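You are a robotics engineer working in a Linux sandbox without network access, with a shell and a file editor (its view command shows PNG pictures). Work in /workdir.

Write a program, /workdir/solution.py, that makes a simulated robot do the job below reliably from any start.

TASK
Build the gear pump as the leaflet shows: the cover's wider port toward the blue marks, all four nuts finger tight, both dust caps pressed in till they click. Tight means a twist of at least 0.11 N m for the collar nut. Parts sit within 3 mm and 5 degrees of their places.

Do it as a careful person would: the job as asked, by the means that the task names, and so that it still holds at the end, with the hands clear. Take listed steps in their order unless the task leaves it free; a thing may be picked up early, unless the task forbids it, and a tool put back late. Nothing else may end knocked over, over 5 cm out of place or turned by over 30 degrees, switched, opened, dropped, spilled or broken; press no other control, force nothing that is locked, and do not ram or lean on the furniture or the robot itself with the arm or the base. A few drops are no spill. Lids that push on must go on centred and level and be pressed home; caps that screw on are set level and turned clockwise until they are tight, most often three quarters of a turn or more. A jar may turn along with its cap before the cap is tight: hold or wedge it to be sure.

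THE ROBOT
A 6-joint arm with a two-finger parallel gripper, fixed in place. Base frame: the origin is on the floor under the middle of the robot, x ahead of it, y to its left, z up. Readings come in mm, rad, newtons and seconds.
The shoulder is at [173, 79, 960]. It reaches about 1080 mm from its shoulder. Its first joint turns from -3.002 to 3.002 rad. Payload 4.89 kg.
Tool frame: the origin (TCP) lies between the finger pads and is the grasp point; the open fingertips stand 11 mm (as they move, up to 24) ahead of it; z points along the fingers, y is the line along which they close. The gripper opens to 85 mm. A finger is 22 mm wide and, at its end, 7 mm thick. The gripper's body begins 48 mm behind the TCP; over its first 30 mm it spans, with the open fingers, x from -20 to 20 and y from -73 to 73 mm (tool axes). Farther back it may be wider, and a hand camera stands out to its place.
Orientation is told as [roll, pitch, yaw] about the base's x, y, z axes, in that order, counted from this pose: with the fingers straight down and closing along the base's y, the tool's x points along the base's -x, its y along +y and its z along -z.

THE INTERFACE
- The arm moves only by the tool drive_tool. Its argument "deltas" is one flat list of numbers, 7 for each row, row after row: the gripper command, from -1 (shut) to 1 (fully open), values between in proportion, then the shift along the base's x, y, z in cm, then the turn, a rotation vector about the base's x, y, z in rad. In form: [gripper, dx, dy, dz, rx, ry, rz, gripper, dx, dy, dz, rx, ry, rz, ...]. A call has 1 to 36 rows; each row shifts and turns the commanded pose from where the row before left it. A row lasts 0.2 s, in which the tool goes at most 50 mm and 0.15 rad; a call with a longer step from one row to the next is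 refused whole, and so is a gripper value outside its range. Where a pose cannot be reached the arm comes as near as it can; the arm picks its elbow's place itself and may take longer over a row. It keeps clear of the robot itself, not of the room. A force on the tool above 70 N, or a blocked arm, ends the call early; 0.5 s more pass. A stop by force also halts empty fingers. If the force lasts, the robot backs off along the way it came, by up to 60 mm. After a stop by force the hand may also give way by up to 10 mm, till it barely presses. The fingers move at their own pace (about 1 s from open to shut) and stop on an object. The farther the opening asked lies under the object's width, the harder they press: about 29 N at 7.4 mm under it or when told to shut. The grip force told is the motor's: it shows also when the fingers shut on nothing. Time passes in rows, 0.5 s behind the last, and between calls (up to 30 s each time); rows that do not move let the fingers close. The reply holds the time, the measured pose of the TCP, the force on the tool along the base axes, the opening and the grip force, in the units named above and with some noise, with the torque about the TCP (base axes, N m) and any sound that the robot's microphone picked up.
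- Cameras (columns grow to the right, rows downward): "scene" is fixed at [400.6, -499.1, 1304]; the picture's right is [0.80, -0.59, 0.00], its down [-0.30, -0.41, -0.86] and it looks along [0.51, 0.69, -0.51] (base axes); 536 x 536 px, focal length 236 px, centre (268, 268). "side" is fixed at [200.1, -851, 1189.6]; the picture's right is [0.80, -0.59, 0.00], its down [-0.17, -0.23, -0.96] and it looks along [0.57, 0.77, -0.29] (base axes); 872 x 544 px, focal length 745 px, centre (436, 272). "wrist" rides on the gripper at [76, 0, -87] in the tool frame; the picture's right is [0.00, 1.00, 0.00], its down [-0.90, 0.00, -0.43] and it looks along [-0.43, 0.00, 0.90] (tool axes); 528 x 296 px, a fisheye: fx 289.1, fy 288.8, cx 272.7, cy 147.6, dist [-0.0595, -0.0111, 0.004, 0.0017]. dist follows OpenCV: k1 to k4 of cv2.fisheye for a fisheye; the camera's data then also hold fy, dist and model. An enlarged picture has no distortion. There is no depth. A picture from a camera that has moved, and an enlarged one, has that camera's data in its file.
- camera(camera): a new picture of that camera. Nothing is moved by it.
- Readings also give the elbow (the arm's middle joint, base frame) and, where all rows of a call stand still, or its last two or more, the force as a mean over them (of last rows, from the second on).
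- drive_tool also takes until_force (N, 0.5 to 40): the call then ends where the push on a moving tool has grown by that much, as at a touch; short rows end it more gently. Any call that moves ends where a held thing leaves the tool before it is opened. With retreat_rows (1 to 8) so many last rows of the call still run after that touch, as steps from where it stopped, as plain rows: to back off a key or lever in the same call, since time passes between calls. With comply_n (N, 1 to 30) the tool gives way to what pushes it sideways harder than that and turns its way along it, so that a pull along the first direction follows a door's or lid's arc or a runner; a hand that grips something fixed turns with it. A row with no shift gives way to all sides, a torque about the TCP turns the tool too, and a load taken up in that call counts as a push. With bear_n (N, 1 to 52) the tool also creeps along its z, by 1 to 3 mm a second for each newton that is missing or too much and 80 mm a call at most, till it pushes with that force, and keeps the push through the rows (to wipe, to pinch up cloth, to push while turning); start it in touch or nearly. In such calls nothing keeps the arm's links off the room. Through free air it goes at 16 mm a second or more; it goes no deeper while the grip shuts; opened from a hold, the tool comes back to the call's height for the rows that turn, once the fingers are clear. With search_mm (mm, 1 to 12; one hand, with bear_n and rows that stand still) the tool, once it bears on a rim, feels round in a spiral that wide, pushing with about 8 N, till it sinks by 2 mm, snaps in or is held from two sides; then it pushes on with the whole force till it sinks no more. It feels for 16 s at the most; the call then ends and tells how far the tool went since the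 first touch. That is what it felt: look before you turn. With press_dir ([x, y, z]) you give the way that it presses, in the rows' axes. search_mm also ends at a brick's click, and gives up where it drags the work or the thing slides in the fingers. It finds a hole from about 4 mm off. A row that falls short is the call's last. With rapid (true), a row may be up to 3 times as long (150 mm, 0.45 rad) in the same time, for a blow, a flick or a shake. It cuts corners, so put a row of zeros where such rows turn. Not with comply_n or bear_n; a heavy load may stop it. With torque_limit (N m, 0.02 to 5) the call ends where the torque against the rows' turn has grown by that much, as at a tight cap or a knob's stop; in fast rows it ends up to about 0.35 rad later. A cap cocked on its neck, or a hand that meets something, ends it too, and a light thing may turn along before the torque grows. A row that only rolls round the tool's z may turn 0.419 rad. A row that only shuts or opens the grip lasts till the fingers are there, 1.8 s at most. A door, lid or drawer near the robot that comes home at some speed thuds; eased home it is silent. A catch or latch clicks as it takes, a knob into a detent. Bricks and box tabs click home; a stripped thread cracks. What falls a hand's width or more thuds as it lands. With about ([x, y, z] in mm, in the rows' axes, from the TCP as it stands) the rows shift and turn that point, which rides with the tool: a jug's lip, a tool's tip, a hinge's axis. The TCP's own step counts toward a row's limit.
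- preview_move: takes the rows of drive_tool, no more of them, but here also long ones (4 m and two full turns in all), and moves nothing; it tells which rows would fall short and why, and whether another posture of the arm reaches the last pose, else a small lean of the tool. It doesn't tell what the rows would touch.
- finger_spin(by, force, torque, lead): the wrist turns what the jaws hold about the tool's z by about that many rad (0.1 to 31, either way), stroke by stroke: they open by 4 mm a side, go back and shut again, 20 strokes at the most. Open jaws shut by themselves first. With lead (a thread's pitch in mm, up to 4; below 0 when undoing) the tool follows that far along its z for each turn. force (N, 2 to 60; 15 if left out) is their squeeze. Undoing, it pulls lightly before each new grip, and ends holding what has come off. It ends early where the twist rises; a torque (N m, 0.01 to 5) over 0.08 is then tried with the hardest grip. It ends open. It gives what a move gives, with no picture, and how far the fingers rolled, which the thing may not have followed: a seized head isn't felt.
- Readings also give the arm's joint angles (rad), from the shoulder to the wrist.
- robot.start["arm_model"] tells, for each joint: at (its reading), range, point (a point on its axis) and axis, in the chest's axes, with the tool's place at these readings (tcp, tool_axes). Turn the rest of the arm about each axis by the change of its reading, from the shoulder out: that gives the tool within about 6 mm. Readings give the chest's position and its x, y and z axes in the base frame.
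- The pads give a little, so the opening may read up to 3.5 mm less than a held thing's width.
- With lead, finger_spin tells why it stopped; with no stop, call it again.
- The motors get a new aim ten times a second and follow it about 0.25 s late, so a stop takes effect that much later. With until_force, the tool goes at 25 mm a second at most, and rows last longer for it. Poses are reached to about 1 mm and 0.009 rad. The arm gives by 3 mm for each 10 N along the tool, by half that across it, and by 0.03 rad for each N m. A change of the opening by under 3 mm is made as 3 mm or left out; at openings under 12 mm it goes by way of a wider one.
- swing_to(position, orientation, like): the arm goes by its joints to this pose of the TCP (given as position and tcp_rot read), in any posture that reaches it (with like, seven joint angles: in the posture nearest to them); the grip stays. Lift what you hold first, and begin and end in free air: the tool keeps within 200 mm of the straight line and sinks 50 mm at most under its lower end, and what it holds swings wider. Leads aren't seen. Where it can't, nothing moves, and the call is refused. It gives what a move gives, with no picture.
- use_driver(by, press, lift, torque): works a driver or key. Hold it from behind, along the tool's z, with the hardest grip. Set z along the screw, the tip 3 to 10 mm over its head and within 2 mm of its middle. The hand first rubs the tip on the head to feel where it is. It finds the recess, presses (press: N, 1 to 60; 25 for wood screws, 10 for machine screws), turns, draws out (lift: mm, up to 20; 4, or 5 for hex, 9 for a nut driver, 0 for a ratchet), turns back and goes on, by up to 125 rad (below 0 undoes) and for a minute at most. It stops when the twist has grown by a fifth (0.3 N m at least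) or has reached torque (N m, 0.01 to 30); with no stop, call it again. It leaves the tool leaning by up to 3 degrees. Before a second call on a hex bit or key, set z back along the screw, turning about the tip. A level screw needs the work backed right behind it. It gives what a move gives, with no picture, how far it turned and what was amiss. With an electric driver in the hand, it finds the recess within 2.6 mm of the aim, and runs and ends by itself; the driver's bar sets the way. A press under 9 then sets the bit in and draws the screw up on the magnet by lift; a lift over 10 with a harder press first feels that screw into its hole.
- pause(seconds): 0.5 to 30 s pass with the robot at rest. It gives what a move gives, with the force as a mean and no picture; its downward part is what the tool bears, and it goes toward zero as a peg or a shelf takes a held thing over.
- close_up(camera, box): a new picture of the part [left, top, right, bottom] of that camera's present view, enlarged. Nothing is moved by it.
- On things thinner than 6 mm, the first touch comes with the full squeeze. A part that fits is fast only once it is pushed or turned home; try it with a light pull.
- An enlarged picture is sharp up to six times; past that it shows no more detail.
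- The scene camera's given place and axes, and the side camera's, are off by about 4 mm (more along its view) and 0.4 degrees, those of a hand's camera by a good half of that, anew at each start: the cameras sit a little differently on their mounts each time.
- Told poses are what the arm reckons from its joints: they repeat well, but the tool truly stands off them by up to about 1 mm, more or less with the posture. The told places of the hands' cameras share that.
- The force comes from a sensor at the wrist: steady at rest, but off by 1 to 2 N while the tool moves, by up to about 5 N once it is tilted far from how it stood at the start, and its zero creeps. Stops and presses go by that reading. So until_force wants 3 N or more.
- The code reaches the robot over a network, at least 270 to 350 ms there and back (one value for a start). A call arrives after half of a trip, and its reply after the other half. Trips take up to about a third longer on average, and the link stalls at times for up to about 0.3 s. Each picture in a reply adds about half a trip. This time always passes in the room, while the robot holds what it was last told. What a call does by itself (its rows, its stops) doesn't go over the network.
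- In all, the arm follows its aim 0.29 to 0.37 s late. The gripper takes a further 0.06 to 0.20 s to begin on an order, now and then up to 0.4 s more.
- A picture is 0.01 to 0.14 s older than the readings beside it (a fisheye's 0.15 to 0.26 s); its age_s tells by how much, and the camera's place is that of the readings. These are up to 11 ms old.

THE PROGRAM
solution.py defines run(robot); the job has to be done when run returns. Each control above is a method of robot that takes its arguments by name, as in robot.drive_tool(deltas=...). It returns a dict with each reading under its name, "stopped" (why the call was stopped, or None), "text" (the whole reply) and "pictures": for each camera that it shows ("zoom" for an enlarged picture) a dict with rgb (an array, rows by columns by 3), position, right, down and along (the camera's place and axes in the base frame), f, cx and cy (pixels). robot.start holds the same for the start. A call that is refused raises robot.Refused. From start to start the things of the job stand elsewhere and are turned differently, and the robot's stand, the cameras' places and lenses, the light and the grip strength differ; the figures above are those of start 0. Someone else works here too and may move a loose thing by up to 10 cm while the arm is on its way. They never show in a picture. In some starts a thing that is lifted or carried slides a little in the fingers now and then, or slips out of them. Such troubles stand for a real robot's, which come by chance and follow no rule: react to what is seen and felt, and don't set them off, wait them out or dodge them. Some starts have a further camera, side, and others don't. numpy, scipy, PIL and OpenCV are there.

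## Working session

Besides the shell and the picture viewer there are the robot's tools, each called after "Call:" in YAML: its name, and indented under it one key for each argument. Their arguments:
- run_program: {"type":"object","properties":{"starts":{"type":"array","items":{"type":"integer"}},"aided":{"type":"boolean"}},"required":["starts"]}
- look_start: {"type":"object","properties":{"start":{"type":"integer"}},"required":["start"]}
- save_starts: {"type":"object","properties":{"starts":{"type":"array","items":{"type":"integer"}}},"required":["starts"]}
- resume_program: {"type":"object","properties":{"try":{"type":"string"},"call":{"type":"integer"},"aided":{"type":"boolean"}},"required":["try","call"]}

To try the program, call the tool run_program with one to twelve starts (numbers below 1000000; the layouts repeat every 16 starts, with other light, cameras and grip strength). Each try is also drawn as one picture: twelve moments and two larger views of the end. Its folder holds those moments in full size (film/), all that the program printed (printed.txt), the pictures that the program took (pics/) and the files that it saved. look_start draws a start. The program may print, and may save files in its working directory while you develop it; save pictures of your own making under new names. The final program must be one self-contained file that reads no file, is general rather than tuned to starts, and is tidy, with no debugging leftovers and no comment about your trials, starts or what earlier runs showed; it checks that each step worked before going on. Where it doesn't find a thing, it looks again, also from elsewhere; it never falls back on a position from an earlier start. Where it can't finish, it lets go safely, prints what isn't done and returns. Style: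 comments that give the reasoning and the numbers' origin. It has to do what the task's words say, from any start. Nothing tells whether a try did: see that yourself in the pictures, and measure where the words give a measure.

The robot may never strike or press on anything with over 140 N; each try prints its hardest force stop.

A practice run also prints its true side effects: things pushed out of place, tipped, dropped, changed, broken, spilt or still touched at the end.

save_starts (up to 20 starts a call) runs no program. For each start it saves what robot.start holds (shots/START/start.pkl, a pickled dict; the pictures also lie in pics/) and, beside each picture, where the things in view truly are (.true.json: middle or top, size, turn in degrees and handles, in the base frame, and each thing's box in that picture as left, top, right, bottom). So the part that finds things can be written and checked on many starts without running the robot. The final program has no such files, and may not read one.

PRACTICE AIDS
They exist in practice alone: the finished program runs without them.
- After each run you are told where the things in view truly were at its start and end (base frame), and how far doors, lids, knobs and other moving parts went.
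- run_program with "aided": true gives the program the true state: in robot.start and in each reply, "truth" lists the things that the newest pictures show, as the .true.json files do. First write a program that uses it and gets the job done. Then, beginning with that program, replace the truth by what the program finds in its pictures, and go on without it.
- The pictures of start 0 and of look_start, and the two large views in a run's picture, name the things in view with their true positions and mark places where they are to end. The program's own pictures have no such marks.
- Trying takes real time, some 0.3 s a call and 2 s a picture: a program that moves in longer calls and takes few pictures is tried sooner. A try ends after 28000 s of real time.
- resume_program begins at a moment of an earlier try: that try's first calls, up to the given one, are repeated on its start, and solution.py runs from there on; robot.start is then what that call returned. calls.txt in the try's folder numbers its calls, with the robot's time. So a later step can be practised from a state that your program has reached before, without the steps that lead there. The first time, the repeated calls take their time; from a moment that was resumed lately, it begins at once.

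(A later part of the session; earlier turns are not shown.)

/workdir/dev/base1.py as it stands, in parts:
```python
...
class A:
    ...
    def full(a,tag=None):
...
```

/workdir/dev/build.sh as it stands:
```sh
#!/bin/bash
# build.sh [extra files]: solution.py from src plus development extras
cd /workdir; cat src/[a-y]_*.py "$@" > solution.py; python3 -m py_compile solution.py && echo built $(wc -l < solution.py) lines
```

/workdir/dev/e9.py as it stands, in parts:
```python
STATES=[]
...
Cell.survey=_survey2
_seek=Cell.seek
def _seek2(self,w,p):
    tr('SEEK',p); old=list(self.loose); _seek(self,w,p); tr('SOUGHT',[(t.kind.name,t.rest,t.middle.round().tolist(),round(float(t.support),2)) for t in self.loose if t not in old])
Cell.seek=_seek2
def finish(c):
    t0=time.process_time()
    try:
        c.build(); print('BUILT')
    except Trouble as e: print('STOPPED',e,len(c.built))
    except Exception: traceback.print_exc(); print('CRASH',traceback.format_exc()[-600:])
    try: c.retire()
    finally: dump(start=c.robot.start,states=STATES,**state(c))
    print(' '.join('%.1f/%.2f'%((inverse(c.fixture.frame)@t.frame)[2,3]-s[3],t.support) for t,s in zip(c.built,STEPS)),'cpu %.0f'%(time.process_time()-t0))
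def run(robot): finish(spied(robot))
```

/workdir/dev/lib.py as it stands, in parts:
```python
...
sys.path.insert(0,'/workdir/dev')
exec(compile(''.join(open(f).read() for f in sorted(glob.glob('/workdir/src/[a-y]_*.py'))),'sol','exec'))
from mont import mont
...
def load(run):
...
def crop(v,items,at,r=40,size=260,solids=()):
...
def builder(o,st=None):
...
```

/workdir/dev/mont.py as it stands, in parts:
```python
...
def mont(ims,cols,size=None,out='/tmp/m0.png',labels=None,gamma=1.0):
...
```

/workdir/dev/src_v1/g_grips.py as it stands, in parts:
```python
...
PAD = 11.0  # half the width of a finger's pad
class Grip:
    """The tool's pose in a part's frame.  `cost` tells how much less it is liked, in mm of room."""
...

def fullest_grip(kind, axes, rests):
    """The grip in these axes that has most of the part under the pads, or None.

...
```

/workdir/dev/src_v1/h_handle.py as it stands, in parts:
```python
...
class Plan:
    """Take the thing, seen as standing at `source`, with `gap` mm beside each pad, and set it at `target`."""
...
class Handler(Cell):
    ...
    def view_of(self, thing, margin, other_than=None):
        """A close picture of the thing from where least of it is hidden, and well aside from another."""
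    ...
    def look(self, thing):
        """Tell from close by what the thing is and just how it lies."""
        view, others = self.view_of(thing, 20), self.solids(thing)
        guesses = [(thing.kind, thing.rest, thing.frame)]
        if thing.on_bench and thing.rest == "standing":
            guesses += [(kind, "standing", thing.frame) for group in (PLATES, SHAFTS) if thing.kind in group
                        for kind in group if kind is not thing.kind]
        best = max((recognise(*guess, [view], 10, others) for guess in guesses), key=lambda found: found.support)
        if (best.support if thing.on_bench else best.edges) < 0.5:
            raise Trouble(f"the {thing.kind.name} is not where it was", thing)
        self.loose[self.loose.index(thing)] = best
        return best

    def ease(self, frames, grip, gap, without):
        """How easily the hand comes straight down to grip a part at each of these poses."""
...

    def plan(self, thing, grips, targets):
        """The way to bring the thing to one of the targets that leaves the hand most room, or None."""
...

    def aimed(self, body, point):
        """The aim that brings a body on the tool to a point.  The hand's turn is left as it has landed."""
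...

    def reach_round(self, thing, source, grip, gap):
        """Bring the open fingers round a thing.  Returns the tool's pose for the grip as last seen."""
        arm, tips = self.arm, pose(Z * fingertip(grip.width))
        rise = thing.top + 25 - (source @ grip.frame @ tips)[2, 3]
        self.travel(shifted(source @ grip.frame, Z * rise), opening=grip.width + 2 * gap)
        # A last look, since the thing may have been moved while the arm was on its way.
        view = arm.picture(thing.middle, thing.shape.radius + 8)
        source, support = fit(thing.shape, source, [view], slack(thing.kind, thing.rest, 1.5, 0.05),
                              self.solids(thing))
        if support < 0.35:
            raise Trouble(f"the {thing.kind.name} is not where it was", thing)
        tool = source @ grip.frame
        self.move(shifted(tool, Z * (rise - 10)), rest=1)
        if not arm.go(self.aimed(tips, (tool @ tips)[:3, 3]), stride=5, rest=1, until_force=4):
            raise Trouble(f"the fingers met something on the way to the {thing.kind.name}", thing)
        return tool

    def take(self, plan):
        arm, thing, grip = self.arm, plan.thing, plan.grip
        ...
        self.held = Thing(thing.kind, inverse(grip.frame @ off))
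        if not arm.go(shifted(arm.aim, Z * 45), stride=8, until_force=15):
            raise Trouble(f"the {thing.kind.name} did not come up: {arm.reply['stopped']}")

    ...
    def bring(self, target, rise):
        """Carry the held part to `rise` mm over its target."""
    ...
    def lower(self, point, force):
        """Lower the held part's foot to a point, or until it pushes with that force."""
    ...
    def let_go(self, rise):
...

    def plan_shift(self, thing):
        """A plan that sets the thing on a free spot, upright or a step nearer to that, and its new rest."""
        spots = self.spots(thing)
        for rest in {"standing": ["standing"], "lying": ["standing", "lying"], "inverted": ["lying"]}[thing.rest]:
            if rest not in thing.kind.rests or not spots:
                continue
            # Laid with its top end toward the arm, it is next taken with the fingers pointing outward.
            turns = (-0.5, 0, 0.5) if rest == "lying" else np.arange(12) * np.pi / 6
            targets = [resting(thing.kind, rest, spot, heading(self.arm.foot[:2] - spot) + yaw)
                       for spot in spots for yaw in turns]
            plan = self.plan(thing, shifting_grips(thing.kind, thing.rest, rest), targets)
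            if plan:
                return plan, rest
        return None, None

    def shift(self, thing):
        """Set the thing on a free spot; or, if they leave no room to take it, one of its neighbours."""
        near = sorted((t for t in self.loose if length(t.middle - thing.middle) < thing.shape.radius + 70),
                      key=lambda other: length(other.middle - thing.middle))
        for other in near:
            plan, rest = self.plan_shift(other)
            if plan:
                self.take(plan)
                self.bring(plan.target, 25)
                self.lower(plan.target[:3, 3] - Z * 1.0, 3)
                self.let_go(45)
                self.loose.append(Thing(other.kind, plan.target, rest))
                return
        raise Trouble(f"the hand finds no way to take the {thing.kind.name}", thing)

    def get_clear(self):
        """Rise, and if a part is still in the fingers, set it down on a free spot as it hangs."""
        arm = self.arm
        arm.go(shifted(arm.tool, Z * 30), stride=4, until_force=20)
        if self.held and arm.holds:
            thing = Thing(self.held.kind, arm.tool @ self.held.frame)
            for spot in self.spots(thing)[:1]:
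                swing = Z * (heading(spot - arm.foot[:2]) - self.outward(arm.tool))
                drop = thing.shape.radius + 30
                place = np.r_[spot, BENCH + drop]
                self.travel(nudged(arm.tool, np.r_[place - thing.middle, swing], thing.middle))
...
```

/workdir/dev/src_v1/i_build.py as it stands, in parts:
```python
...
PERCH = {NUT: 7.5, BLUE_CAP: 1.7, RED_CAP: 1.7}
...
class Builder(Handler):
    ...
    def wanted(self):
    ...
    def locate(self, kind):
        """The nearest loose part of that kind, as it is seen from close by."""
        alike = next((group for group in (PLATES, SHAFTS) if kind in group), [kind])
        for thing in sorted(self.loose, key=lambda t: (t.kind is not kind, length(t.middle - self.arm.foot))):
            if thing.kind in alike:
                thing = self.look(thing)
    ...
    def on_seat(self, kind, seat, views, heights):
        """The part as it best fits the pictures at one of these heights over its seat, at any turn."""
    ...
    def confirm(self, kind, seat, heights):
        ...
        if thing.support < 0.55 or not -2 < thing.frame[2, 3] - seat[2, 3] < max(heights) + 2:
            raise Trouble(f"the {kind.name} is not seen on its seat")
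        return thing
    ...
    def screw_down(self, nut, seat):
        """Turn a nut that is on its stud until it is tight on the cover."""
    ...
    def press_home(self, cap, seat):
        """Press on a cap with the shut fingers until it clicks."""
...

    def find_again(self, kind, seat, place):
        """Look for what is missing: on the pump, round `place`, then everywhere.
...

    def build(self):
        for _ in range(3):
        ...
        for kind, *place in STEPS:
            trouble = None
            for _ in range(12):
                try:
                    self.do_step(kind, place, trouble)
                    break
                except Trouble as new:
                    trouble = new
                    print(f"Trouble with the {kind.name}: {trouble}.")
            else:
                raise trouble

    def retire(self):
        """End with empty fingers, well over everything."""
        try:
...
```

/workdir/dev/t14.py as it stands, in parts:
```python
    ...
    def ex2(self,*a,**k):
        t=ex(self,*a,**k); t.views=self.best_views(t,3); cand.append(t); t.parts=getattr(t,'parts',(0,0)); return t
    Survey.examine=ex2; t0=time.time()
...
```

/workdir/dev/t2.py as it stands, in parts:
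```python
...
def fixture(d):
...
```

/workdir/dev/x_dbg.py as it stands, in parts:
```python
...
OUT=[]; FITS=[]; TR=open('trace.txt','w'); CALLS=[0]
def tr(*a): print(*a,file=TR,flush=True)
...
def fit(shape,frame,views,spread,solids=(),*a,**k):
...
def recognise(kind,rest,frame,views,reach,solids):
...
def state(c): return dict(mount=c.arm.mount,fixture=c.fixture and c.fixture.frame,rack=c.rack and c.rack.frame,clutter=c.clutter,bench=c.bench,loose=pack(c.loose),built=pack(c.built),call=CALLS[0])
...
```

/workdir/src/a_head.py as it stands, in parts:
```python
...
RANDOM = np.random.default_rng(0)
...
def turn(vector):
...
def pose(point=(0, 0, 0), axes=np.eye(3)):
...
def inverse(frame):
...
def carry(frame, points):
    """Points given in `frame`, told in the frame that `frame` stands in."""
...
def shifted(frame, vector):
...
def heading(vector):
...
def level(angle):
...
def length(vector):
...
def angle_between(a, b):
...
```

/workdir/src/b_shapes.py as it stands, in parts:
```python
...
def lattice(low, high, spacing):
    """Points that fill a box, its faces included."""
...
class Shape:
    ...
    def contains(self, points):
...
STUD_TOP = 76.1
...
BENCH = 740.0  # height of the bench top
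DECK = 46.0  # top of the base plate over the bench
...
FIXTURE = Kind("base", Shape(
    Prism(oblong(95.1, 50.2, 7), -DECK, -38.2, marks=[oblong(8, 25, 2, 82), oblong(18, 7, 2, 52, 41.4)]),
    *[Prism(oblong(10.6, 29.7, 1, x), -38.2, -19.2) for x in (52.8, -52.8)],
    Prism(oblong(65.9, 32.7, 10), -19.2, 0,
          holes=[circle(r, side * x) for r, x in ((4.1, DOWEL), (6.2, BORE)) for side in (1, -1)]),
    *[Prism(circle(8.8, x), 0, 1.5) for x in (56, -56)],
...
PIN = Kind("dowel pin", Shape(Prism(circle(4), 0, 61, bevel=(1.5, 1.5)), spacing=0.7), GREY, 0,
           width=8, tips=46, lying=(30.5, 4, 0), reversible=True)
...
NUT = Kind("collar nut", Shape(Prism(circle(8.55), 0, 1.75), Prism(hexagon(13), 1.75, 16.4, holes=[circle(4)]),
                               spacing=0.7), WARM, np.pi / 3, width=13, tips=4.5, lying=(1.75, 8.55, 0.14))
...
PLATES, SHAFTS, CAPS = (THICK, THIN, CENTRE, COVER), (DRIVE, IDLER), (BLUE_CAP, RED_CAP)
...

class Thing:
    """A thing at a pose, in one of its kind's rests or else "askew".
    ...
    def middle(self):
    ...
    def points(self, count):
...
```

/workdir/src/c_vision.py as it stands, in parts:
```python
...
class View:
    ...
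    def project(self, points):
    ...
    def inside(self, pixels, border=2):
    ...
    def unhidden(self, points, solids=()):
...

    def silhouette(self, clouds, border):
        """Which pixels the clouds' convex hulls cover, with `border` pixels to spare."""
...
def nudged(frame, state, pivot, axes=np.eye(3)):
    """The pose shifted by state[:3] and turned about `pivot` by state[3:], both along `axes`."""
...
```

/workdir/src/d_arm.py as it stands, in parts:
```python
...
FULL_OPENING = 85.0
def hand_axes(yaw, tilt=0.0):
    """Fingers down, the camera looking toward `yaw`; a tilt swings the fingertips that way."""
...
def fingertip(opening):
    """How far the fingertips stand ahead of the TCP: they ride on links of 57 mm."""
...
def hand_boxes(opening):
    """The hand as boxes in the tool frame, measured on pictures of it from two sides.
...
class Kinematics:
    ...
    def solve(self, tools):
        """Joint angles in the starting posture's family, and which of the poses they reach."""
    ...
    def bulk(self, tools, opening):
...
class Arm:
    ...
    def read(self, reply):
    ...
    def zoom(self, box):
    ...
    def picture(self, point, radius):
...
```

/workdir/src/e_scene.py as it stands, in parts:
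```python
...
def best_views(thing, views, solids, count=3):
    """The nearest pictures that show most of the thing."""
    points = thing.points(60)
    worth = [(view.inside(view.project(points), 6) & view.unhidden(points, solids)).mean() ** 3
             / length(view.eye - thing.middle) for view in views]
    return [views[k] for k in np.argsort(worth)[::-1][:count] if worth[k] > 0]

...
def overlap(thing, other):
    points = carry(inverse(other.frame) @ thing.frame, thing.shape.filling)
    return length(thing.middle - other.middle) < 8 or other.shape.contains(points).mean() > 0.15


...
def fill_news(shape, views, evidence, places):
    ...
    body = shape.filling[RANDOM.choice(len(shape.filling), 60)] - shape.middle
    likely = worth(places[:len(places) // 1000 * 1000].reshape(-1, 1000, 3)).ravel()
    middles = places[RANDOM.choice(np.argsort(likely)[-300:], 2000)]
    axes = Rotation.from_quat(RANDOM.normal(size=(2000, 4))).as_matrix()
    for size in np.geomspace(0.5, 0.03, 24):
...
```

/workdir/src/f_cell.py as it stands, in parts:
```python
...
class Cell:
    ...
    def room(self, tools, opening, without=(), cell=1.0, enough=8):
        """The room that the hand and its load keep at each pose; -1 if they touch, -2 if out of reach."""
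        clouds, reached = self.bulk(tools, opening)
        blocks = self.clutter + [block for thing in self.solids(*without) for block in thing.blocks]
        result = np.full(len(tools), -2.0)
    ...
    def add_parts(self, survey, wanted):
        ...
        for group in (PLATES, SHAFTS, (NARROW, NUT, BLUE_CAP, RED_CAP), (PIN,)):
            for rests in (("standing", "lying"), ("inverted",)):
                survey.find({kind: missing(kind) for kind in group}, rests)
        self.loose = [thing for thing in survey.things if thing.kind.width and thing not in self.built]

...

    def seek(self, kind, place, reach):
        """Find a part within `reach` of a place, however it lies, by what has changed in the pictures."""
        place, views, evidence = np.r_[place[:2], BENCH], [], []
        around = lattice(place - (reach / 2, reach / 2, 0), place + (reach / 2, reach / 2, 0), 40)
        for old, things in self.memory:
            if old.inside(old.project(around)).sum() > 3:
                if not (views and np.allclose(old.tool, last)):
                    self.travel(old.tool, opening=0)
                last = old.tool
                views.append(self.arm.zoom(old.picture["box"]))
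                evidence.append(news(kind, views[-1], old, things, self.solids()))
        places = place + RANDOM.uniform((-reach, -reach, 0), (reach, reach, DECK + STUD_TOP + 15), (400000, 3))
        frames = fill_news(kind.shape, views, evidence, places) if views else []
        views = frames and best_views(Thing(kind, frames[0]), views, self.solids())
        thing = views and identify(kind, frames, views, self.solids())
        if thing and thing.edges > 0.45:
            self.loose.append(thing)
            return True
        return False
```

```bash
cd /workdir && cat > dev/ed.py <<'E'
def sub(p,a,b,n=1):
    p='/workdir/src/'+p+'.py'; s=open(p).read(); assert s.count(a)>=1,(p,a); open(p,'w').write(s.replace(a,b) if n==0 else s.replace(a,b,n))
def between(p,a,b,new):
    p='/workdir/src/'+p+'.py'; s=open(p).read(); i=s.index(a); j=s.index(b,i) if b else len(s); open(p,'w').write(s[:i]+new+s[j:])
E
cd dev && python3 - <<'E'
from ed import *
sub('e_scene','''    likely = worth(places[:len(places) // 1000 * 1000].reshape(-1, 1000, 3)).ravel()
    middles = places[RANDOM.choice(np.argsort(likely)[-300:], 2000)]
''','''    middles = places.reshape(-1, 3)[RANDOM.choice(np.argsort(worth(places), axis=None)[-300:], 2000)]
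''')
sub('e_scene','''    return length(thing.middle - other.middle) < 8 or other.shape.contains(points).mean() > 0.15
''','''    same = other.kind is not FIXTURE and length(thing.middle - other.middle) < 8
    return same or other.shape.contains(points).mean() > 0.15
''')
sub('f_cell','''            for rests in (("standing", "lying"), ("inverted",)):
                survey.find({kind: missing(kind) for kind in group}, rests)
''','''            for rests in (("standing",) if group is PLATES else ("standing", "lying"), ("inverted",)):
                survey.find({kind: missing(kind) for kind in group}, rests)
''')
between('f_cell','    def seek(self',None,'''    def seek(self, kind, place, reach):
        """Find a part within `reach` of a place, however it lies, by what has changed in the pictures."""
        place, span, views, evidence = np.r_[place[:2], BENCH], np.array([reach, reach, 0]), [], []
        for old, things in self.memory:
            if old.inside(old.project(place + lattice(-span / 2, span / 2, 40))).sum() > 3:
                if length(self.arm.aim[:3, 3] - old.tool[:3, 3]) > 2:
                    self.travel(old.tool, opening=0)
                views.append(self.arm.zoom(old.picture["box"]))
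                evidence.append(news(kind, views[-1], old, things, self.solids()))
        if not views:
            return False
        # It may lie as high as the studs' tips, but is likelier to lie low.
        places = place + span * RANDOM.uniform(-1, 1, (400, 1000, 3))
        places[..., 2] += (DECK + STUD_TOP + 15) * RANDOM.random((400, 1000)) ** 2
        frames = fill_news(kind.shape, views, evidence, places)
        views = best_views(Thing(kind, frames[0]), views, self.solids())
        thing = identify(kind, frames, views, self.solids()) if views else Thing(kind, frames[0])
        if thing.edges > 0.45:
            self.loose.append(thing)
        return thing in self.loose
''')

between('g_grips','def fullest_grip',None,'''def grips_in(kind, axes, frames, more=0):
    """Grips in these axes: on each section the one with most of it under the pads, and `more` at random.

    The pads reach 1.5 mm past where they touch and stay 0.8 mm off any wider section.  With the part
    at any of the frames, they stay 1.3 mm over the bench.
    """
    walls = [wall @ axes for wall in kind.shape.walls]
    whole, cell = np.vstack(walls), 0.5
    xs, zs = (np.arange(whole[:, k].min() - 12, whole[:, k].max() + 12, cell) for k in (0, 2))
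    x, z = np.meshgrid(xs[:-1] + cell / 2, zs[1:])  # places for the middle of the pad's tip

    def covered(points, margin):
        marks = np.histogram2d(points[:, 2] - margin, points[:, 0], (zs, xs))[0] > 0
        return cv2.boxFilter(marks.cumsum(axis=0).astype(np.float32), -1, (int(2 * (PAD + margin) / cell) | 1, 1),
                             normalize=False, borderType=cv2.BORDER_CONSTANT)

    for section in walls + [whole] * (len(walls) > 1):
        low, high = section[:, 1].min(), section[:, 1].max()
        sides = [section[np.abs(section[:, 1] - y) < 0.1] for y in (low, high)]
        share = np.minimum(*(covered(side, -1.5) for side in sides))
        share *= covered(whole[(whole[:, 1] < low - 0.3) | (whole[:, 1] > high + 0.3)], 0.8) == 0
        share *= z < zs[0] + 72  # the palm is that far behind the tips, less the 12 mm of this map's border
        for frame, dx, y in itertools.product(frames, (PAD, -PAD), (low - 12, high + 12)):
            share *= carry(frame, np.dstack([x + dx, 0 * x + y, z]) @ axes.T)[..., 2] > BENCH + 1.3
        if not share.any() or high - low > FULL_OPENING - 10:
            continue
        fullest = np.argmax((share > 0) + share / share.max() - 0.02 * np.abs(x - sides[0][:, 0].mean()))
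        for k in (fullest, *RANDOM.choice(np.flatnonzero(share), more)):
            tip = np.array([x.flat[k], (low + high) / 2, z.flat[k]])
            touch = sides[0][(np.abs(sides[0][:, 0] - tip[0]) < PAD) & (sides[0][:, 2] < tip[2])]
            # A contact under 12 mm long lets the part pivot, the more so the farther from its middle.
            span = length(np.ptp(touch, axis=0))
            lever = length((touch.mean(axis=0) - kind.shape.middle @ axes)[::2])
            yield Grip(axes @ tip, axes, high - low, 0.4 * max(12 - span, 0) + 0.05 * lever)


@functools.cache
def shifting_grips(kind, rest, new_rest):
    """The grips, tilted by up to 55 degrees, that take a part from one rest on the bench to another."""
    grips, frames = [], [resting(kind, r, (0, 0), 0) for r in (rest, new_rest)]
    for yaw in np.arange(0, 6, np.pi / 2 if "lying" in (rest, new_rest) else np.pi):
        for tilt in (0, 0.3, -0.3, 0.6, -0.6, 0.78, -0.78, 0.96, -0.96):
            axes = np.round(frames[0][:3, :3]).T @ hand_axes(yaw, tilt)
            lean = max(angle_between(frame[:3, :3] @ axes[:, 2], -Z) for frame in frames)
            grip = min(grips_in(kind, axes, frames), key=lambda grip: grip.cost, default=None) if lean < 1 else None
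            if grip:
                grip.cost += 2 * lean
                grips.append(grip)
    return grips


def any_grips(thing):
    """Grips for a part however it lies: by its ends or across it, the hand leaning by under 55 degrees."""
    kind, up = thing.kind, thing.frame[2, :3]
    first = np.pi / 2 + (0 if kind.period else heading(up))
    for across in [Z] + [level(first + a) for a in np.arange(0, 3.14, kind.period or np.pi / 8)]:
        down = (up @ across) * across - up
        for tilt, y in itertools.product((0, 0.3, -0.3, 0.6, -0.6, 0.9, -0.9), (across, -across)):
            z = turn(across * tilt) @ down / max(length(down), 1e-9)
            if z @ up < -0.57:
                for grip in grips_in(kind, np.c_[np.cross(y, z), y, z], [thing.frame], 12):
                    grip.cost += 2 * angle_between(z, -up) + 4 * abs(up @ across)
                    yield grip


def way_out(tool):
    """The way, per mm of height, in which open fingers leave a part: upward, but along their pads."""
    way = Z - tool[2, 1] * tool[:3, 1]
    return way / way[2]
''')

sub('h_handle','''        view, others = self.view_of(thing, 20), self.solids(thing)
        guesses = [(thing.kind, thing.rest, thing.frame)]
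        if thing.on_bench and thing.rest == "standing":
            guesses += [(kind, "standing", thing.frame) for group in (PLATES, SHAFTS) if thing.kind in group
                        for kind in group if kind is not thing.kind]
        best = max((recognise(*guess, [view], 10, others) for guess in guesses), key=lambda found: found.support)
        if (best.support if thing.on_bench else best.edges) < 0.5:
''','''        view, others = self.view_of(thing, 20), self.solids(thing)
        plain = thing.on_bench and thing.rest != "askew"
        if thing.rest == "askew":  # its height and tilt take a second picture
            frame, support = fit(thing.shape, thing.frame, [view, self.view_of(thing, 20, view)],
                                 [2, 2, 2, 0.06, 0.06, 0.06], others)
            best = Thing(thing.kind, frame, "askew", support)
        else:
            kinds = alike(thing.kind) if plain and thing.rest == "standing" else [thing.kind]
            best = max((recognise(kind, thing.rest, thing.frame, [view], 10, others) for kind in kinds),
                       key=lambda found: found.support)
        if (best.support if plain else best.edges) < 0.5:
''')
sub('b_shapes','''class Thing:''','''def alike(kind):
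    """The kinds that it may be taken for from afar."""
    return next((group for group in (PLATES, SHAFTS) if kind in group), (kind,))


class Thing:''')
between('h_handle','    def aimed(self','    def aimed(self','''    def plan_any(self, thing):
        """A way to take the thing however it lies, with no thought of how it is then set down, or None."""
        plans = []
        for width, grips in itertools.groupby(sorted(any_grips(thing), key=lambda grip: grip.width),
                                              key=lambda grip: round(grip.width)):
            grips = list(grips)
            tools = np.array([thing.frame @ grip.frame for grip in grips])
            for gap, cost in ((4, 0), (2, 1.5)):
                spare, fits = np.full(len(tools), 4.0), np.arange(len(tools))
                for rise in (0, 8, 16, 30, 60):
                    poses = [shifted(tool, way_out(tool) * rise) for tool in tools[fits]]
                    spare[fits] = np.minimum(spare[fits], self.room(poses, width + 2 * gap, [thing], enough=4))
                    fits = fits[spare[fits] >= 1]
                # A little chance keeps a plan that has failed from being made over and over.
                plans += [(spare[k] - grips[k].cost - cost - self.awkward(tools[k]) + RANDOM.normal(0, 0.3),
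                           Plan(thing, grips[k], thing.frame, gap, None)) for k in fits]
        return max(plans, key=lambda item: item[0], default=(0, None))[1]

''')
between('h_handle','    def ease(self','    def plan(self','''    def awkward(self, tool):
        """In mm of room.  Fingers that point back at the arm bring the hand near its forearm."""
        return 0.4 * abs(self.swivel(tool)) + 3 * max(0, -tool[:3, 2] @ level(self.outward(tool)))

    def ease(self, frames, grip, gap, without):
        """How easily the hand comes straight down to grip a part at each of these poses."""
        tools = np.array([frame @ grip.frame for frame in frames])
        spare = self.room(tools, grip.width + 2 * gap, without, enough=5)
        reached = self.arm.kinematics.solve([shifted(tool, Z * 70) for tool in tools])[1]
        return np.where(reached & (spare >= 1), spare - [self.awkward(tool) for tool in tools], -np.inf)

''')
between('h_handle','    def reach_round(','    def take(','''    def reach_round(self, thing, source, grip, gap):
        """Bring the open fingers round a thing.  Returns the tool's pose for the grip as last seen."""
        arm, tips, tool = self.arm, pose(Z * fingertip(grip.width)), source @ grip.frame
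        way, rise = way_out(tool), thing.top + 25 - (tool @ tips)[2, 3]
        self.travel(shifted(tool, way * rise), opening=grip.width + 2 * gap)
        # A last look, since the thing may have been moved while the arm was on its way.
        view, others = arm.picture(thing.middle, thing.shape.radius + 8), self.solids(thing)
        if view.shows(thing.points(60), others) > 0.3:
            source, support = fit(thing.shape, source, [view], slack(thing.kind, thing.rest, 1.5, 0.05), others)
            if support < 0.35:
                raise Trouble(f"the {thing.kind.name} is not where it was", thing)
            tool = source @ grip.frame
        self.move(shifted(tool, way * (rise - 10)), rest=1)
        if not arm.go(self.aimed(tips, (tool @ tips)[:3, 3]), stride=5, rest=1, until_force=4):
            raise Trouble(f"the fingers met something on the way to the {thing.kind.name}", thing)
        return tool

''')
sub('c_vision','''    def silhouette(self''','''    def shows(self, points, solids):
        """The share of the points that are in the picture and not hidden."""
        return (self.inside(self.project(points), 6) & self.unhidden(points, solids)).mean()

    def silhouette(self''')
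sub('e_scene','''    points = thing.points(60)
    worth = [(view.inside(view.project(points), 6) & view.unhidden(points, solids)).mean() ** 3
             / length(view.eye - thing.middle) for view in views]
''','''    worth = [view.shows(thing.points(60), solids) ** 3 / length(view.eye - thing.middle) for view in views]
''')
sub('h_handle','''        if not arm.go(shifted(arm.aim, Z * 45), stride=8, until_force=15):
''','''        lift = 45 if thing.rest != "askew" else max(45, self.fixture.top - thing.bottom)  # it may be among the studs
        if not arm.go(shifted(arm.aim, Z * lift), stride=8, until_force=15):
''')
between('h_handle','    def plan_shift(',None,'''    def plan_shift(self, thing):
        """A plan that sets the thing on a free spot, upright or a step nearer to that, and its new rest."""
        spots = self.spots(thing)
        steps = {"standing": ["standing"], "lying": ["standing", "lying"], "inverted": ["lying"], "askew": []}
        for rest in steps[thing.rest] if spots else ():
            # Laid with its top end toward the arm, it is next taken with the fingers pointing outward.
            turns = (-0.5, 0, 0.5) if rest == "lying" else np.arange(12) * np.pi / 6
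            targets = [resting(thing.kind, rest, spot, heading(self.arm.foot[:2] - spot) + yaw)
                       for spot in spots for yaw in turns]
            plan = self.plan(thing, shifting_grips(thing.kind, thing.rest, rest), targets)
            if plan:
                return plan, rest
        return None, None

    def put_down(self):
        """Set the held part on a free spot just as it hangs.  Returns it as it was let go."""
        arm = self.arm
        thing = Thing(self.held.kind, arm.tool @ self.held.frame)
        lowest = self.bulk([arm.tool], arm.opening + 7)[0][..., 2].min()
        tools = [nudged(arm.tool, np.r_[spot - thing.middle[:2], BENCH + 12 - lowest,
                                        Z * (heading(spot - arm.foot[:2]) - self.outward(arm.tool))], thing.middle)
                 for spot in self.spots(thing)]
        if tools:
            self.travel(shifted(tools[np.argmax(self.room(tools, arm.opening + 7, cell=4, enough=24))], Z * 20))
            arm.go(shifted(arm.aim, -Z * 32), stride=3, rest=1, until_force=3)
        thing = Thing(self.held.kind, arm.tool @ self.held.frame)
        self.let_go(45)
        return thing

    def plan_push(self, thing):
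        """Where the shut fingers start and end to push the thing toward the arm or into the open, or None."""
        body, outward, tips = thing.points(400), self.outward(thing.frame), pose(Z * fingertip(0))
        blocks = self.clutter + [block for other in self.solids(thing) for block in other.blocks]
        far = length((thing.middle - self.arm.foot)[:2]) > 850
        hands = [turn(level(outward - np.pi / 2) * lean) @ hand_axes(outward + swivel)
                 for lean, count in ((0, 8), (0.3, 4), (0.55, 2), (0.75, 2))
                 for swivel in np.arange(count) * 2 * np.pi / count]
        pads = np.vstack([lattice(*box, 3) for box in hand_boxes(0) if box[1][2] > 0]) - tips[:3, 3]
        found = []
        for way in map(level, outward + np.arange(12) * np.pi / 6):
            end = self.grid.cells(thing.middle + way * (60 + thing.shape.radius))
            slid = room(np.array([body + way * s + Z * 3 for s in (20, 40, 60)]), blocks, 2, 30)
            if slid.min() < 0 or not self.bench[end[1], end[0]]:
                continue
            back = (body @ way)[np.abs((body - thing.middle) @ np.cross(Z, way)) < 12].min()
            for axes, z in itertools.product(hands, {thing.bottom + 2.5, max(thing.top - 9, thing.bottom + 2.5)}):
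                cloud = pads @ axes.T
                cloud[:, 2] += z - cloud[:, 2].min()
                front = (cloud @ way)[cloud[:, 2] < thing.top + 1].max()
                tip = thing.middle + way * (back - front - 6 - thing.middle @ way)
                start = pose(np.r_[tip[:2], z - (pads @ axes[2]).min()], axes) @ inverse(tips)
                worth = 0.1 * slid[-1] - 6 * far * (way @ level(outward)) - 0.05 * (z - thing.bottom)
                found.append((worth - 2 * angle_between(axes[:, 2], -Z) - self.awkward(start) + RANDOM.normal(0, 0.3),
                              start, shifted(start, way * 60)))
        for _, start, end in sorted(found, key=lambda item: -item[0]):
            if self.room([start, shifted(start, Z * 40)], 0, enough=2).min() >= 1:
                if self.room(np.linspace(start, end, 6), 0, [thing], enough=2).min() >= 1:
                    return start, end
        return None

    def push(self, start, end):
        arm = self.arm
        self.travel(shifted(start, Z * 40), opening=0)
        if arm.go(start, stride=4, rest=1, until_force=4):
            arm.go(end, stride=5, until_force=25)
        arm.go(shifted(arm.tool, (start - end)[:3, 3] / 10), shifted(arm.tool, (start - end)[:3, 3] / 10 + Z * 45),
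               stride=6, until_force=25)

    def shift(self, thing):
        """Bring the thing a step nearer to standing free; if nothing gets at it, one of its neighbours."""
        for other in sorted(self.loose, key=lambda other: length(other.middle - thing.middle)):
            if length(other.middle - thing.middle) > thing.shape.radius + 70:
                break
            plan, rest = self.plan_shift(other)
            if plan:
                self.take(plan)
                self.bring(plan.target, 25)
                self.lower(plan.target[:3, 3] - Z * 1.0, 3)
                self.let_go(45)
                self.loose.append(Thing(other.kind, plan.target, rest))
                return
            if plan := self.plan_any(other):
                self.take(plan)
                other = self.put_down()
            elif way := self.plan_push(other):
                self.push(*way)
                self.loose.remove(other)
            else:
                continue
            if not self.seek(other.kind, other.middle, 170):
                raise Trouble(f"the {other.kind.name} is not to be seen where it was left", other)
            return
        raise Trouble(f"the hand finds no way to take the {thing.kind.name}", thing)

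    def get_clear(self):
        """Rise and empty the fingers.  Returns the part that they held, as it was last known."""
        arm, held = self.arm, self.held
        lost = held and Thing(held.kind, arm.tool @ held.frame)
        if held and arm.holds and arm.go(shifted(arm.tool, Z * 80), stride=4, until_force=20):
            return self.put_down()
        if held and arm.holds:  # the part is stuck
            arm.go(arm.aim, opening=arm.opening + 7, rest=2)
        self.held = None
        arm.go(shifted(arm.tool, way_out(arm.tool) * 30), stride=4, until_force=20)
        return lost
''')
sub('f_cell','''        clouds, reached = self.bulk(tools, opening)
        blocks''','''        if not len(tools):
            return np.zeros(0)
        clouds, reached = self.bulk(tools, opening)
        blocks''')

sub('i_build','''        alike = next((group for group in (PLATES, SHAFTS) if kind in group), [kind])
''','')
sub('i_build','if thing.kind in alike:','if thing.kind in alike(kind):')
sub('i_build','''is not seen on its seat")''','''is not seen on its seat", thing)''')
between('i_build','    def find_again(','    def build(','''    def take_stock(self, kind, seat, trouble):
        """Look for what is missing after a trouble.  Returns the part if it has come to rest on its seat."""
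        lost = self.get_clear() or trouble.thing
        if trouble.thing in self.loose:
            self.loose.remove(trouble.thing)
        place = lost.middle if lost else self.arm.tool[:3, 3]
        if length((place - seat[:3, 3])[:2]) < 60:
            guess = Thing(kind, seat)
            first = self.view_of(guess, 20)
            thing = self.on_seat(kind, seat, [first, self.view_of(guess, 20, first)], np.arange(0, 16, 2.5))
            if thing.support > 0.55 and -2 < thing.frame[2, 3] - seat[2, 3] < PERCH.get(kind, 0) + 2:
                return thing
        missing = [k for k, count in self.wanted().items() if sum(t.kind is k for t in self.loose) < count]
        if lost and lost.kind in missing and self.seek(lost.kind, place, 170):
            return None
        if kind in missing and not self.seek(kind, self.fixture.middle, 600):
            self.survey(self.wanted())
        return None

    def do_step(self, kind, place, trouble):
        """One step of the leaflet; after a trouble with it, first take stock."""
        seat = self.seat(kind, place)
        thing = (trouble and self.take_stock(kind, seat, trouble)) or self.place(kind, seat)
        if kind is NUT:
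            thing = self.screw_down(thing, seat)
        if kind in CAPS:
            thing = self.press_home(thing, seat)
        self.built.append(thing)

''')
sub('i_build','''            trouble = None
            for _ in range(12):
                try:
                    self.do_step(kind, place, trouble)
                    break
                except Trouble as new:
                    trouble = new
                    print(f"Trouble with the {kind.name}: {trouble}.")
            else:
                raise trouble
''','''            trouble = None
            for _ in range(12):
                try:
                    if not trouble and self.built and self.built[-1].kind in PLATES:
                        self.remember_pump()
                    self.do_step(kind, place, trouble)
                    break
                except (Trouble, self.robot.Refused) as new:
                    trouble = Trouble(str(new), getattr(new, "thing", None))
                    print(f"Trouble with the {kind.name}: {trouble}.")
            else:
                raise trouble
''')
E
cd .. && python3 - <<'E'
s=open('dev/e9.py').read()
i=s.index('_seek=Cell.seek'); j=s.index('def finish')
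s=s[:i]+'''_seek=Cell.seek
def _seek2(self,kind,p,reach):
    tr('SEEK',kind.name,p,reach); n=len(OUT); t0=time.process_time()
    SEEKS.append(dict(kind=kind.name,place=p,reach=reach,first=n,now=[(id(t),t.kind.name,t.frame) for t in self.solids()],memory=[(v.index,[(id(t),t.kind.name,t.frame) for t in ts]) for v,ts in self.memory],state=state(self))); KEEP.extend(self.solids())
    r=_seek(self,kind,p,reach); SEEKS[-1]['last']=len(OUT); t=self.loose[-1]
    SEEKS[-1]['found']=r and (t.frame,t.rest,t.edges)
    tr('SOUGHT%d'%(len(SEEKS)-1),'%.0fs'%(time.process_time()-t0),r and (t.rest,t.middle.round().tolist(),'z',t.frame[:3,2].round(2).tolist(),round(float(t.edges),2)))
    if not r or t.rest=='askew': print('  seek%d'%(len(SEEKS)-1),kind.name,r and ((inverse(self.fixture.frame)@np.r_[t.middle,1])[:3].round().tolist(),'up %.2f'%t.frame[2,2],round(float(t.edges),2)))
    return r
Cell.seek=_seek2; SEEKS=[]; KEEP=[]
for _n in ('plan_any','plan_push'):
    def _mk(n,f):
        def g(self,thing):
            t0=time.process_time(); p=f(self,thing)
            tr(' '+n,thing.kind.name,'%.1fs'%(time.process_time()-t0),p and (('cost %.1f gap %.1f w %.1f z'%(p.grip.cost,p.gap,p.grip.width),(p.source@p.grip.frame)[:3,2].round(2).tolist()) if n=='plan_any' else (p[0][:3,3].round().tolist(),p[0][:3,2].round(2).tolist(),(p[1]-p[0])[:3,3].round().tolist())))
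            if n=='plan_push': print('  push',thing.kind.name,bool(p))
            return p
        return g
    setattr(Handler,_n,_mk(_n,getattr(Handler,_n)))
'''+s[j:]
s=s.replace('states=STATES,','states=STATES,seeks=SEEKS,')
open('dev/e9.py','w').write(s)
E
sed -i 's/t.views=self.best_views(t,3)/t.views=best_views(t,self.views,self.things)/' dev/t14.py
dev/build.sh dev/x_dbg.py dev/e9.py; cat dev/t15.py | head -20; python3 dev/t15.py | cut -c1-200
```

```text
built 1958 lines
from lib import *
for kind,a,b in [(RED_CAP,'lying','standing'),(RED_CAP,'lying','lying'),(BLUE_CAP,'lying','standing'),(NUT,'lying','standing'),(NUT,'inverted','lying'),(NUT,'standing','standing'),(PIN,'lying','standing'),(DRIVE,'lying','standing'),(DRIVE,'standing','standing'),(COVER,'standing','standing'),(THIN,'standing','standing'),(NARROW,'standing','standing'),(RED_CAP,'inverted','lying')]:
    t0=time.time(); G=shifting_grips(kind,a,b)
    print(kind.name,a,b,len(G),'%.1fs'%(time.time()-t0))
    seen=set()
    for g in G:
        tip=carry(g.frame,Z*fingertip(g.width)); key=tuple(np.round(np.abs(g.frame[:3,2]),2))
        if key in seen: continue
        seen.add(key)
        print('    z',g.frame[:3,2],'tip',tip.round(1),'w %.1f cost %.1f'%(g.width,g.cost))
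red cap lying standing 4 0.1s
    z [ 0.   -0.83 -0.56] tip [-0.   0.9 17.3] w 14.8 cost 4.9
    z [ 0.   -0.71 -0.7 ] tip [-0.   1.9 14.9] w 14.8 cost 4.1
red cap lying lying 34 0.5s
    z [ 0. -1.  0.] tip [-0.  -2.6 22.6] w 14.8 cost 0.9
    z [ 0.   -0.96  0.3 ] tip [-0.  -2.2 25.1] w 14.8 cost 1.2
    z [ 0.   -0.83  0.56] tip [-0.   0.4 28. ] w 14.8 cost 2.4
    z [ 0.   -0.71  0.7 ] tip [-0.   2.9 29.1] w 14.8 cost 3.4
    z [ 0.   -0.57  0.82] tip [ 0.   1.2 14.7] w 17.9 cost 4.8
    z [ 0.3  -0.96  0.  ] tip [ 2.7 -1.3 11.8] w 22.2 cost 0.8
    z [ 0.56 -0.83  0.  ] tip [ 2.7  1.8 11.8] w 22.2 cost 1.5
    z [ 0.7  -0.71  0.  ] tip [ 2.   3.3 11.8] w 22.2 cost 1.8
    z [ 0.82 -0.57  0.  ] tip [13.   4.5 11.8] w 22.2 cost 2.2
blue cap lying standing 4 0.1s
    z [ 0.   -0.83 -0.56] tip [-0.  -0.9 20.7] w 19.4 cost 4.8
    z [ 0.   -0.71 -0.7 ] tip [-0.   0.6 17.2] w 19.4 cost 4.3
collar nut lying standing 4 0.1s
    z [ 0.   -0.83 -0.56] tip [ 0.   2.1 10.5] w 14.8 cost 5.8
    z [ 0.   -0.71 -0.7 ] tip [0.  3.  9.3] w 14.8 cost 5.3
collar nut inverted lying 6 0.1s
    z [ 0.   -0.56  0.83] tip [0.  1.8 5.7] w 17.1 cost 5.2
    z [ 0.   -0.7   0.71] tip [0.  0.2 5.1] w 17.1 cost 5.0
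    z [ 0.   -0.82  0.57] tip [ 0.  -1.8  3.5] w 17.1 cost 5.4
collar nut standing standing 18 0.2s
    z [ 0.  0. -1.] tip [-0.2  0.   2.9] w 13.0 cost 0.1
    z [ 0.3   0.   -0.96] tip [1.2 0.  4.9] w 13.0 cost 0.7
    z [ 0.56  0.   -0.83] tip [6.7 0.  9. ] w 13.0 cost 1.3
    z [ 0.7   0.   -0.71] tip [ 7.3  0.  10.5] w 13.0 cost 1.7
    z [ 0.82  0.   -0.57] tip [ 8.3  0.  11.8] w 13.0 cost 2.0
dowel pin lying standing 6 0.1s
    z [ 0.   -0.83 -0.56] tip [ 0.   3.5 30. ] w 7.9 cost 4.2
    z [ 0.   -0.71 -0.7 ] tip [ 0.   5.  40.7] w 7.9 cost 4.7
    z [ 0.   -0.57 -0.82] tip [ 0.   6.3 39.7] w 7.9 cost 4.8
drive gear lying standing 6 0.4s
    z [ 0.   -0.83 -0.56] tip [ 0.  -6.3 38. ] w 30.0 cost 2.1
    z [ 0.   -0.71 -0.7 ] tip [ 0.  -5.3 35.1] w 30.0 cost 1.7
    z [ 0.   -0.57 -0.82] tip [ 0.  -4.  32.9] w 30.0 cost 2.1
drive gear standing standing 18 0.8s
    z [ 0.  0. -1.] tip [-0.2 -0.  31. ] w 28.9 cost 0.1
    z [ 0.3   0.   -0.96] tip [ 3.6 -0.  30.7] w 28.9 cost 0.7
    z [ 0.56  0.   -0.83] tip [ 6.7 -0.  32.6] w 28.9 cost 1.3
    z [ 0.7   0.   -0.71] tip [ 8.1 -0.  34. ] w 28.9 cost 1.7
    z [ 0.82  0.   -0.57] tip [ 9.3 -0.  36.7] w 28.9 cost 2.1
cover standing standing 18 0.5s
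    z [ 0.  0. -1.] tip [0.  0.  1.7] w 57.8 cost 0.0
    z [ 0.3   0.   -0.96] tip [2.9 0.  4.6] w 57.8 cost 0.7
    z [ 0.56  0.   -0.83] tip [2.9 0.  7.8] w 57.8 cost 1.5
    z [ 0.7   0.   -0.71] tip [2.1 0.  9.3] w 57.8 cost 2.0
    z [ 0.82  0.   -0.57] tip [ 1.3  0.  10.5] w 57.8 cost 2.5
thin housing standing standing 18 0.3s
    z [ 0.  0. -1.] tip [0.  0.  1.5] w 57.8 cost 0.0
    z [ 0.3   0.   -0.96] tip [-0.3  0.   4.6] w 57.8 cost 0.8
    z [ 0.56  0.   -0.83] tip [-2.1  0.   7.6] w 57.8 cost 1.7
    z [ 0.7   0.   -0.71] tip [-4.2  0.   9.1] w 57.8 cost 2.2
    z [ 0.82  0.   -0.57] tip [-9.4  0.  10.3] w 57.8 cost 2.8
narrow gear standing standing 18 0.1s
    z [ 0.  0. -1.] tip [-0.2 -0.   1.5] w 28.9 cost 0.3
    z [ 0.3   0.   -0.96] tip [ 4.7 -0.   4.6] w 28.9 cost 0.7
    z [ 0.56  0.   -0.83] tip [ 4.4 -0.   7.7] w 28.9 cost 1.3
    z [ 0.7   0.   -0.71] tip [ 3.8 -0.   9.1] w 28.9 cost 1.8
    z [ 0.82  0.   -0.57] tip [ 2.8 -0.  10.4] w 28.9 cost 4.1
red cap inverted lying 6 0.1s
    z [ 0.   -0.56  0.83] tip [ 0.   1.5 14.2] w 17.9 cost 4.8
    z [ 0.   -0.7   0.71] tip [ 0.  -0.1 13.8] w 17.9 cost 4.7
    z [ 0.   -0.82  0.57] tip [ 0.  -2.1 11.9] w 17.9 cost 5.0
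```

```bash
cd /workdir && cat > dev/t22.py <<'E'
from lib import *
def show(c,t):
    t0=time.time(); p,rest=c.plan_shift(t); print(t.kind.name,t.rest,'r %.0f'%length((t.middle-c.arm.foot)[:2]),'shift',p and (rest,p.grip.frame[:3,2]),'%.1fs'%(time.time()-t0))
    t0=time.time(); p=c.plan_any(t); print('   any',p and (p.grip.width,p.gap,(t.frame@p.grip.frame)[:3,2],p.grip.cost),'%.1fs'%(time.time()-t0))
    t0=time.time(); p=c.plan_push(t); print('   push',p and (carry(p[0],Z*fingertip(0))-t.middle,p[0][:3,2],(p[1]-p[0])[:3,3]),'%.1fs'%(time.time()-t0))
for run,k in (('019_start32',8),('019_start38',1),('019_start34',0)):
    o=load(run); c=builder(o,o['states'][k])
    for t in c.loose:
        if length((t.middle-c.arm.foot)[:2])>925: show(c,t)
o=load('019_start38'); c=builder(o,o['states'][1]); c.loose=[t for t in c.loose if t.kind is not PIN]
memory=[(view(o,i),c.solids()) for i in range(18)]
place=np.array([894,-50,740.]); views=[];ev=[]
for i,(old,th) in enumerate(memory):
    if old.inside(old.project(place+lattice((-85,-85,0),(85,85,0),40))).sum()>3:
        views.append(view(o,76+i)); ev.append(news(PIN,views[-1],old,th,c.solids()))
t0=time.time()
places = place + np.array([170,170,0]) * RANDOM.uniform(-1, 1, (400, 1000, 3))
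places[..., 2] += (DECK + STUD_TOP + 15) * RANDOM.random((400, 1000)) ** 2
fr=fill_news(PIN.shape,views,ev,places); print(len(views),time.time()-t0,[(carry(f,PIN.shape.middle).round(),f[:3,2].round(2)) for f in fr[:3]])
vs=best_views(Thing(PIN,fr[0]),views,c.solids()); t=identify(PIN,fr,vs,c.solids()); print(time.time()-t0,t.rest,t.middle,t.frame[:3,2],t.edges)
c.loose.append(t); show(c,t)
mont([np.dstack([np.clip((e+0.4)*180,0,255).astype(np.uint8)]*3) for e in ev[:5]]+[crop(v,[(t.shape,t.frame)],t.middle,50,300) for v in vs],4,size=(300,300))
E
python3 dev/t22.py
```

```text
thin housing standing r 930 shift None 1.5s
   any None 0.2s
   push (array([47.52, 10.81,  0.75]), array([ 0.29,  0.07, -0.96]), array([-58.5 , -13.31,   0.  ])) 0.1s
collar nut standing r 987 shift ('standing', array([ 0.3 ,  0.  , -0.96])) 0.5s
   any (np.float64(13.000000000000004), 4, array([ 0.26, -0.14, -0.96]), np.float64(0.758414108298236)) 1.1s
   push (array([  1.44, -31.59,   4.95]), array([ 0.46, -0.24, -0.85]), array([-2.74, 59.94,  0.  ])) 1.0s
cover standing r 1017 shift None 1.4s
   any (np.float64(57.800000000000004), 4, array([ 0.15,  0.77, -0.62]), np.float64(3.482681059855973)) 0.5s
   push (array([62.84, -6.42, -1.85]), array([ 0.62,  0.28, -0.73]), array([-59.69,   6.1 ,   0.  ])) 0.4s
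drive gear standing r 951 shift ('standing', array([-0.3 ,  0.  , -0.96])) 1.2s
   any (np.float64(28.849295890546962), 4, array([ 0.28,  0.1 , -0.96]), np.float64(0.716448988821375)) 11.2s
   push (array([ 26.5 ,  29.15, -35.09]), array([ 0.29, -0.06, -0.96]), array([-40.36, -44.4 ,   0.  ])) 0.5s
red cap lying r 1024 shift None 3.8s
   any None 2.4s
   push (array([ 6.8 , 31.16,  5.98]), array([ 0.51, -0.11, -0.85]), array([-12.78, -58.62,   0.  ])) 3.5s
collar nut standing r 1059 shift None 2.1s
   any (np.float64(13.000000000000004), 4, array([ 0.78,  0.11, -0.62]), np.float64(2.0165712421977453)) 1.0s
   push (array([24.74, 20.14,  6.7 ]), array([ 0.64, -0.24, -0.73]), array([-46.53, -37.88,   0.  ])) 4.2s
8 2.5531375408172607 [(array([895., -56., 750.]), array([ 0.05, -0.96, -0.27])), (array([894., -56., 751.]), array([ 0.05, -0.96, -0.29])), (array([894., -56., 751.]), array([ 0.09, -0.93, -0.36]))]
22.8141508102417 askew [894.43 -56.62 750.6 ] [-0.    0.98  0.19] 0.648463268365817
dowel pin askew r 836 shift None 0.2s
   any (np.float64(7.934035409532511), 4, array([ 0., -0., -1.]), np.float64(0.20039405644934047)) 3.6s
   push (array([-16.22,   1.68,   2.8 ]), array([ 0.29, -0.03, -0.96]), array([59.68, -6.2 ,  0.  ])) 0.6s
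```

View /tmp/m0.png

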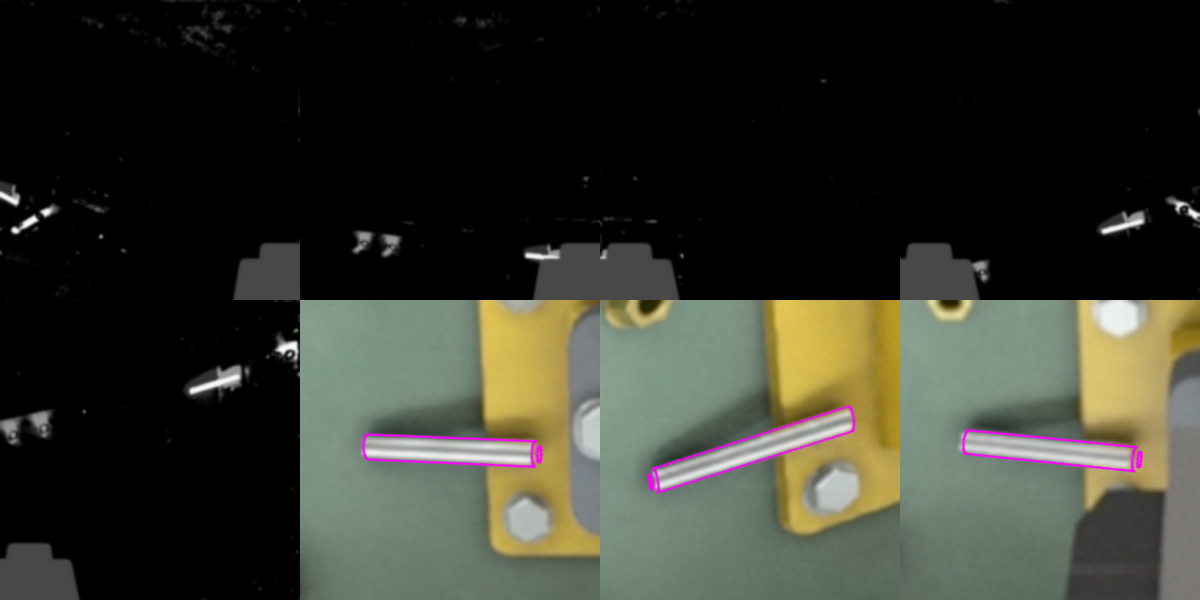

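```bash
cd /workdir && grep -h -B1 "check_held \(cover\|thick\|thin\|centre\|drive\)" runs/019_start36/trace.txt | cut -c1-170; cat > dev/t23.py <<'E'
from lib import *
o=load('019_start36'); F=o['fixture']
idx=[i for i,e in enumerate(o['views'][:30]) if e['tool'][2,3]<1100][:7]
ims=[]
for i in idx[::2]+idx[2:3]:
    v=view(o,i)
    for p in ((83,38,-36),(-83,-38,-36),(56,0,0)):
        ims.append(crop(v,[(FIXTURE.shape,F)],carry(F,p),22,240))
mont(ims,5 if 0 else 6,size=(240,240))
# triangulate by rectifying onto planes
E
python3 dev/t23.py
```

```text
  #86 t222 drive_ 19  p [830.7 -89.  958.2] d [ 0.2  0.3 -0.1] r [-4  7 -2] F [-0.5  0.1 -1.3] T [-0.01 -0.1  -0.02] w 12.0 30.1  
 fit11 check_held drive gear s 0.82 d(tool) [ 0.04 -0.02  0.44] r [-1  0  0]
--
  #118 t306 drive_ 20  p [ 830.5 -100.5  897.6] d [-0.   0.2 -0. ] r [ 4 -5  1] F [-0.6 -0.2 -1.9] T [ 0.01 -0.13  0.02] w 58.0 38.0  
 fit22 check_held thick housing s 0.98 d(tool) [ 0.24 -0.02 -0.15] r [ 0 -2  3]
--
  #134 t348 drive_ 19  p [ 830.8 -101.2  894.8] d [ 0.3 -0.1  0.1] r [-4  5 -1] F [-0.2  0.1 -3.9] T [-0.03 -0.06  0.01] w 58.0 38.4  
 fit29 check_held centre plate s 0.97 d(tool) [ 0.03 -0.01  0.2 ] r [ 0 -3 -1]
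--
  #182 t464 drive_ 21  p [ 830.7 -101.3  894.5] d [ 0.2 -0.6 -0.2] r [0 2 3] F [-0.7 -0.4 -1.7] T [ 0.02 -0.13  0.01] w 58.0 37.9  
 fit44 check_held thin housing s 0.99 d(tool) [ 0.03 -0.01  0.19] r [ 0  0 -2]
--
  #198 t507 drive_ 29  p [ 830.3 -101.4  899.4] d [-0.2 -0.2  0.2] r [ 2 -2 -5] F [ 0.   0.4 -3.4] T [-0.07  0.    0.  ] w 58.0 38.7  
 fit51 check_held cover s 0.89 d(tool) [-0.07 -0.11  0.18] r [ 0 -6  1]
```

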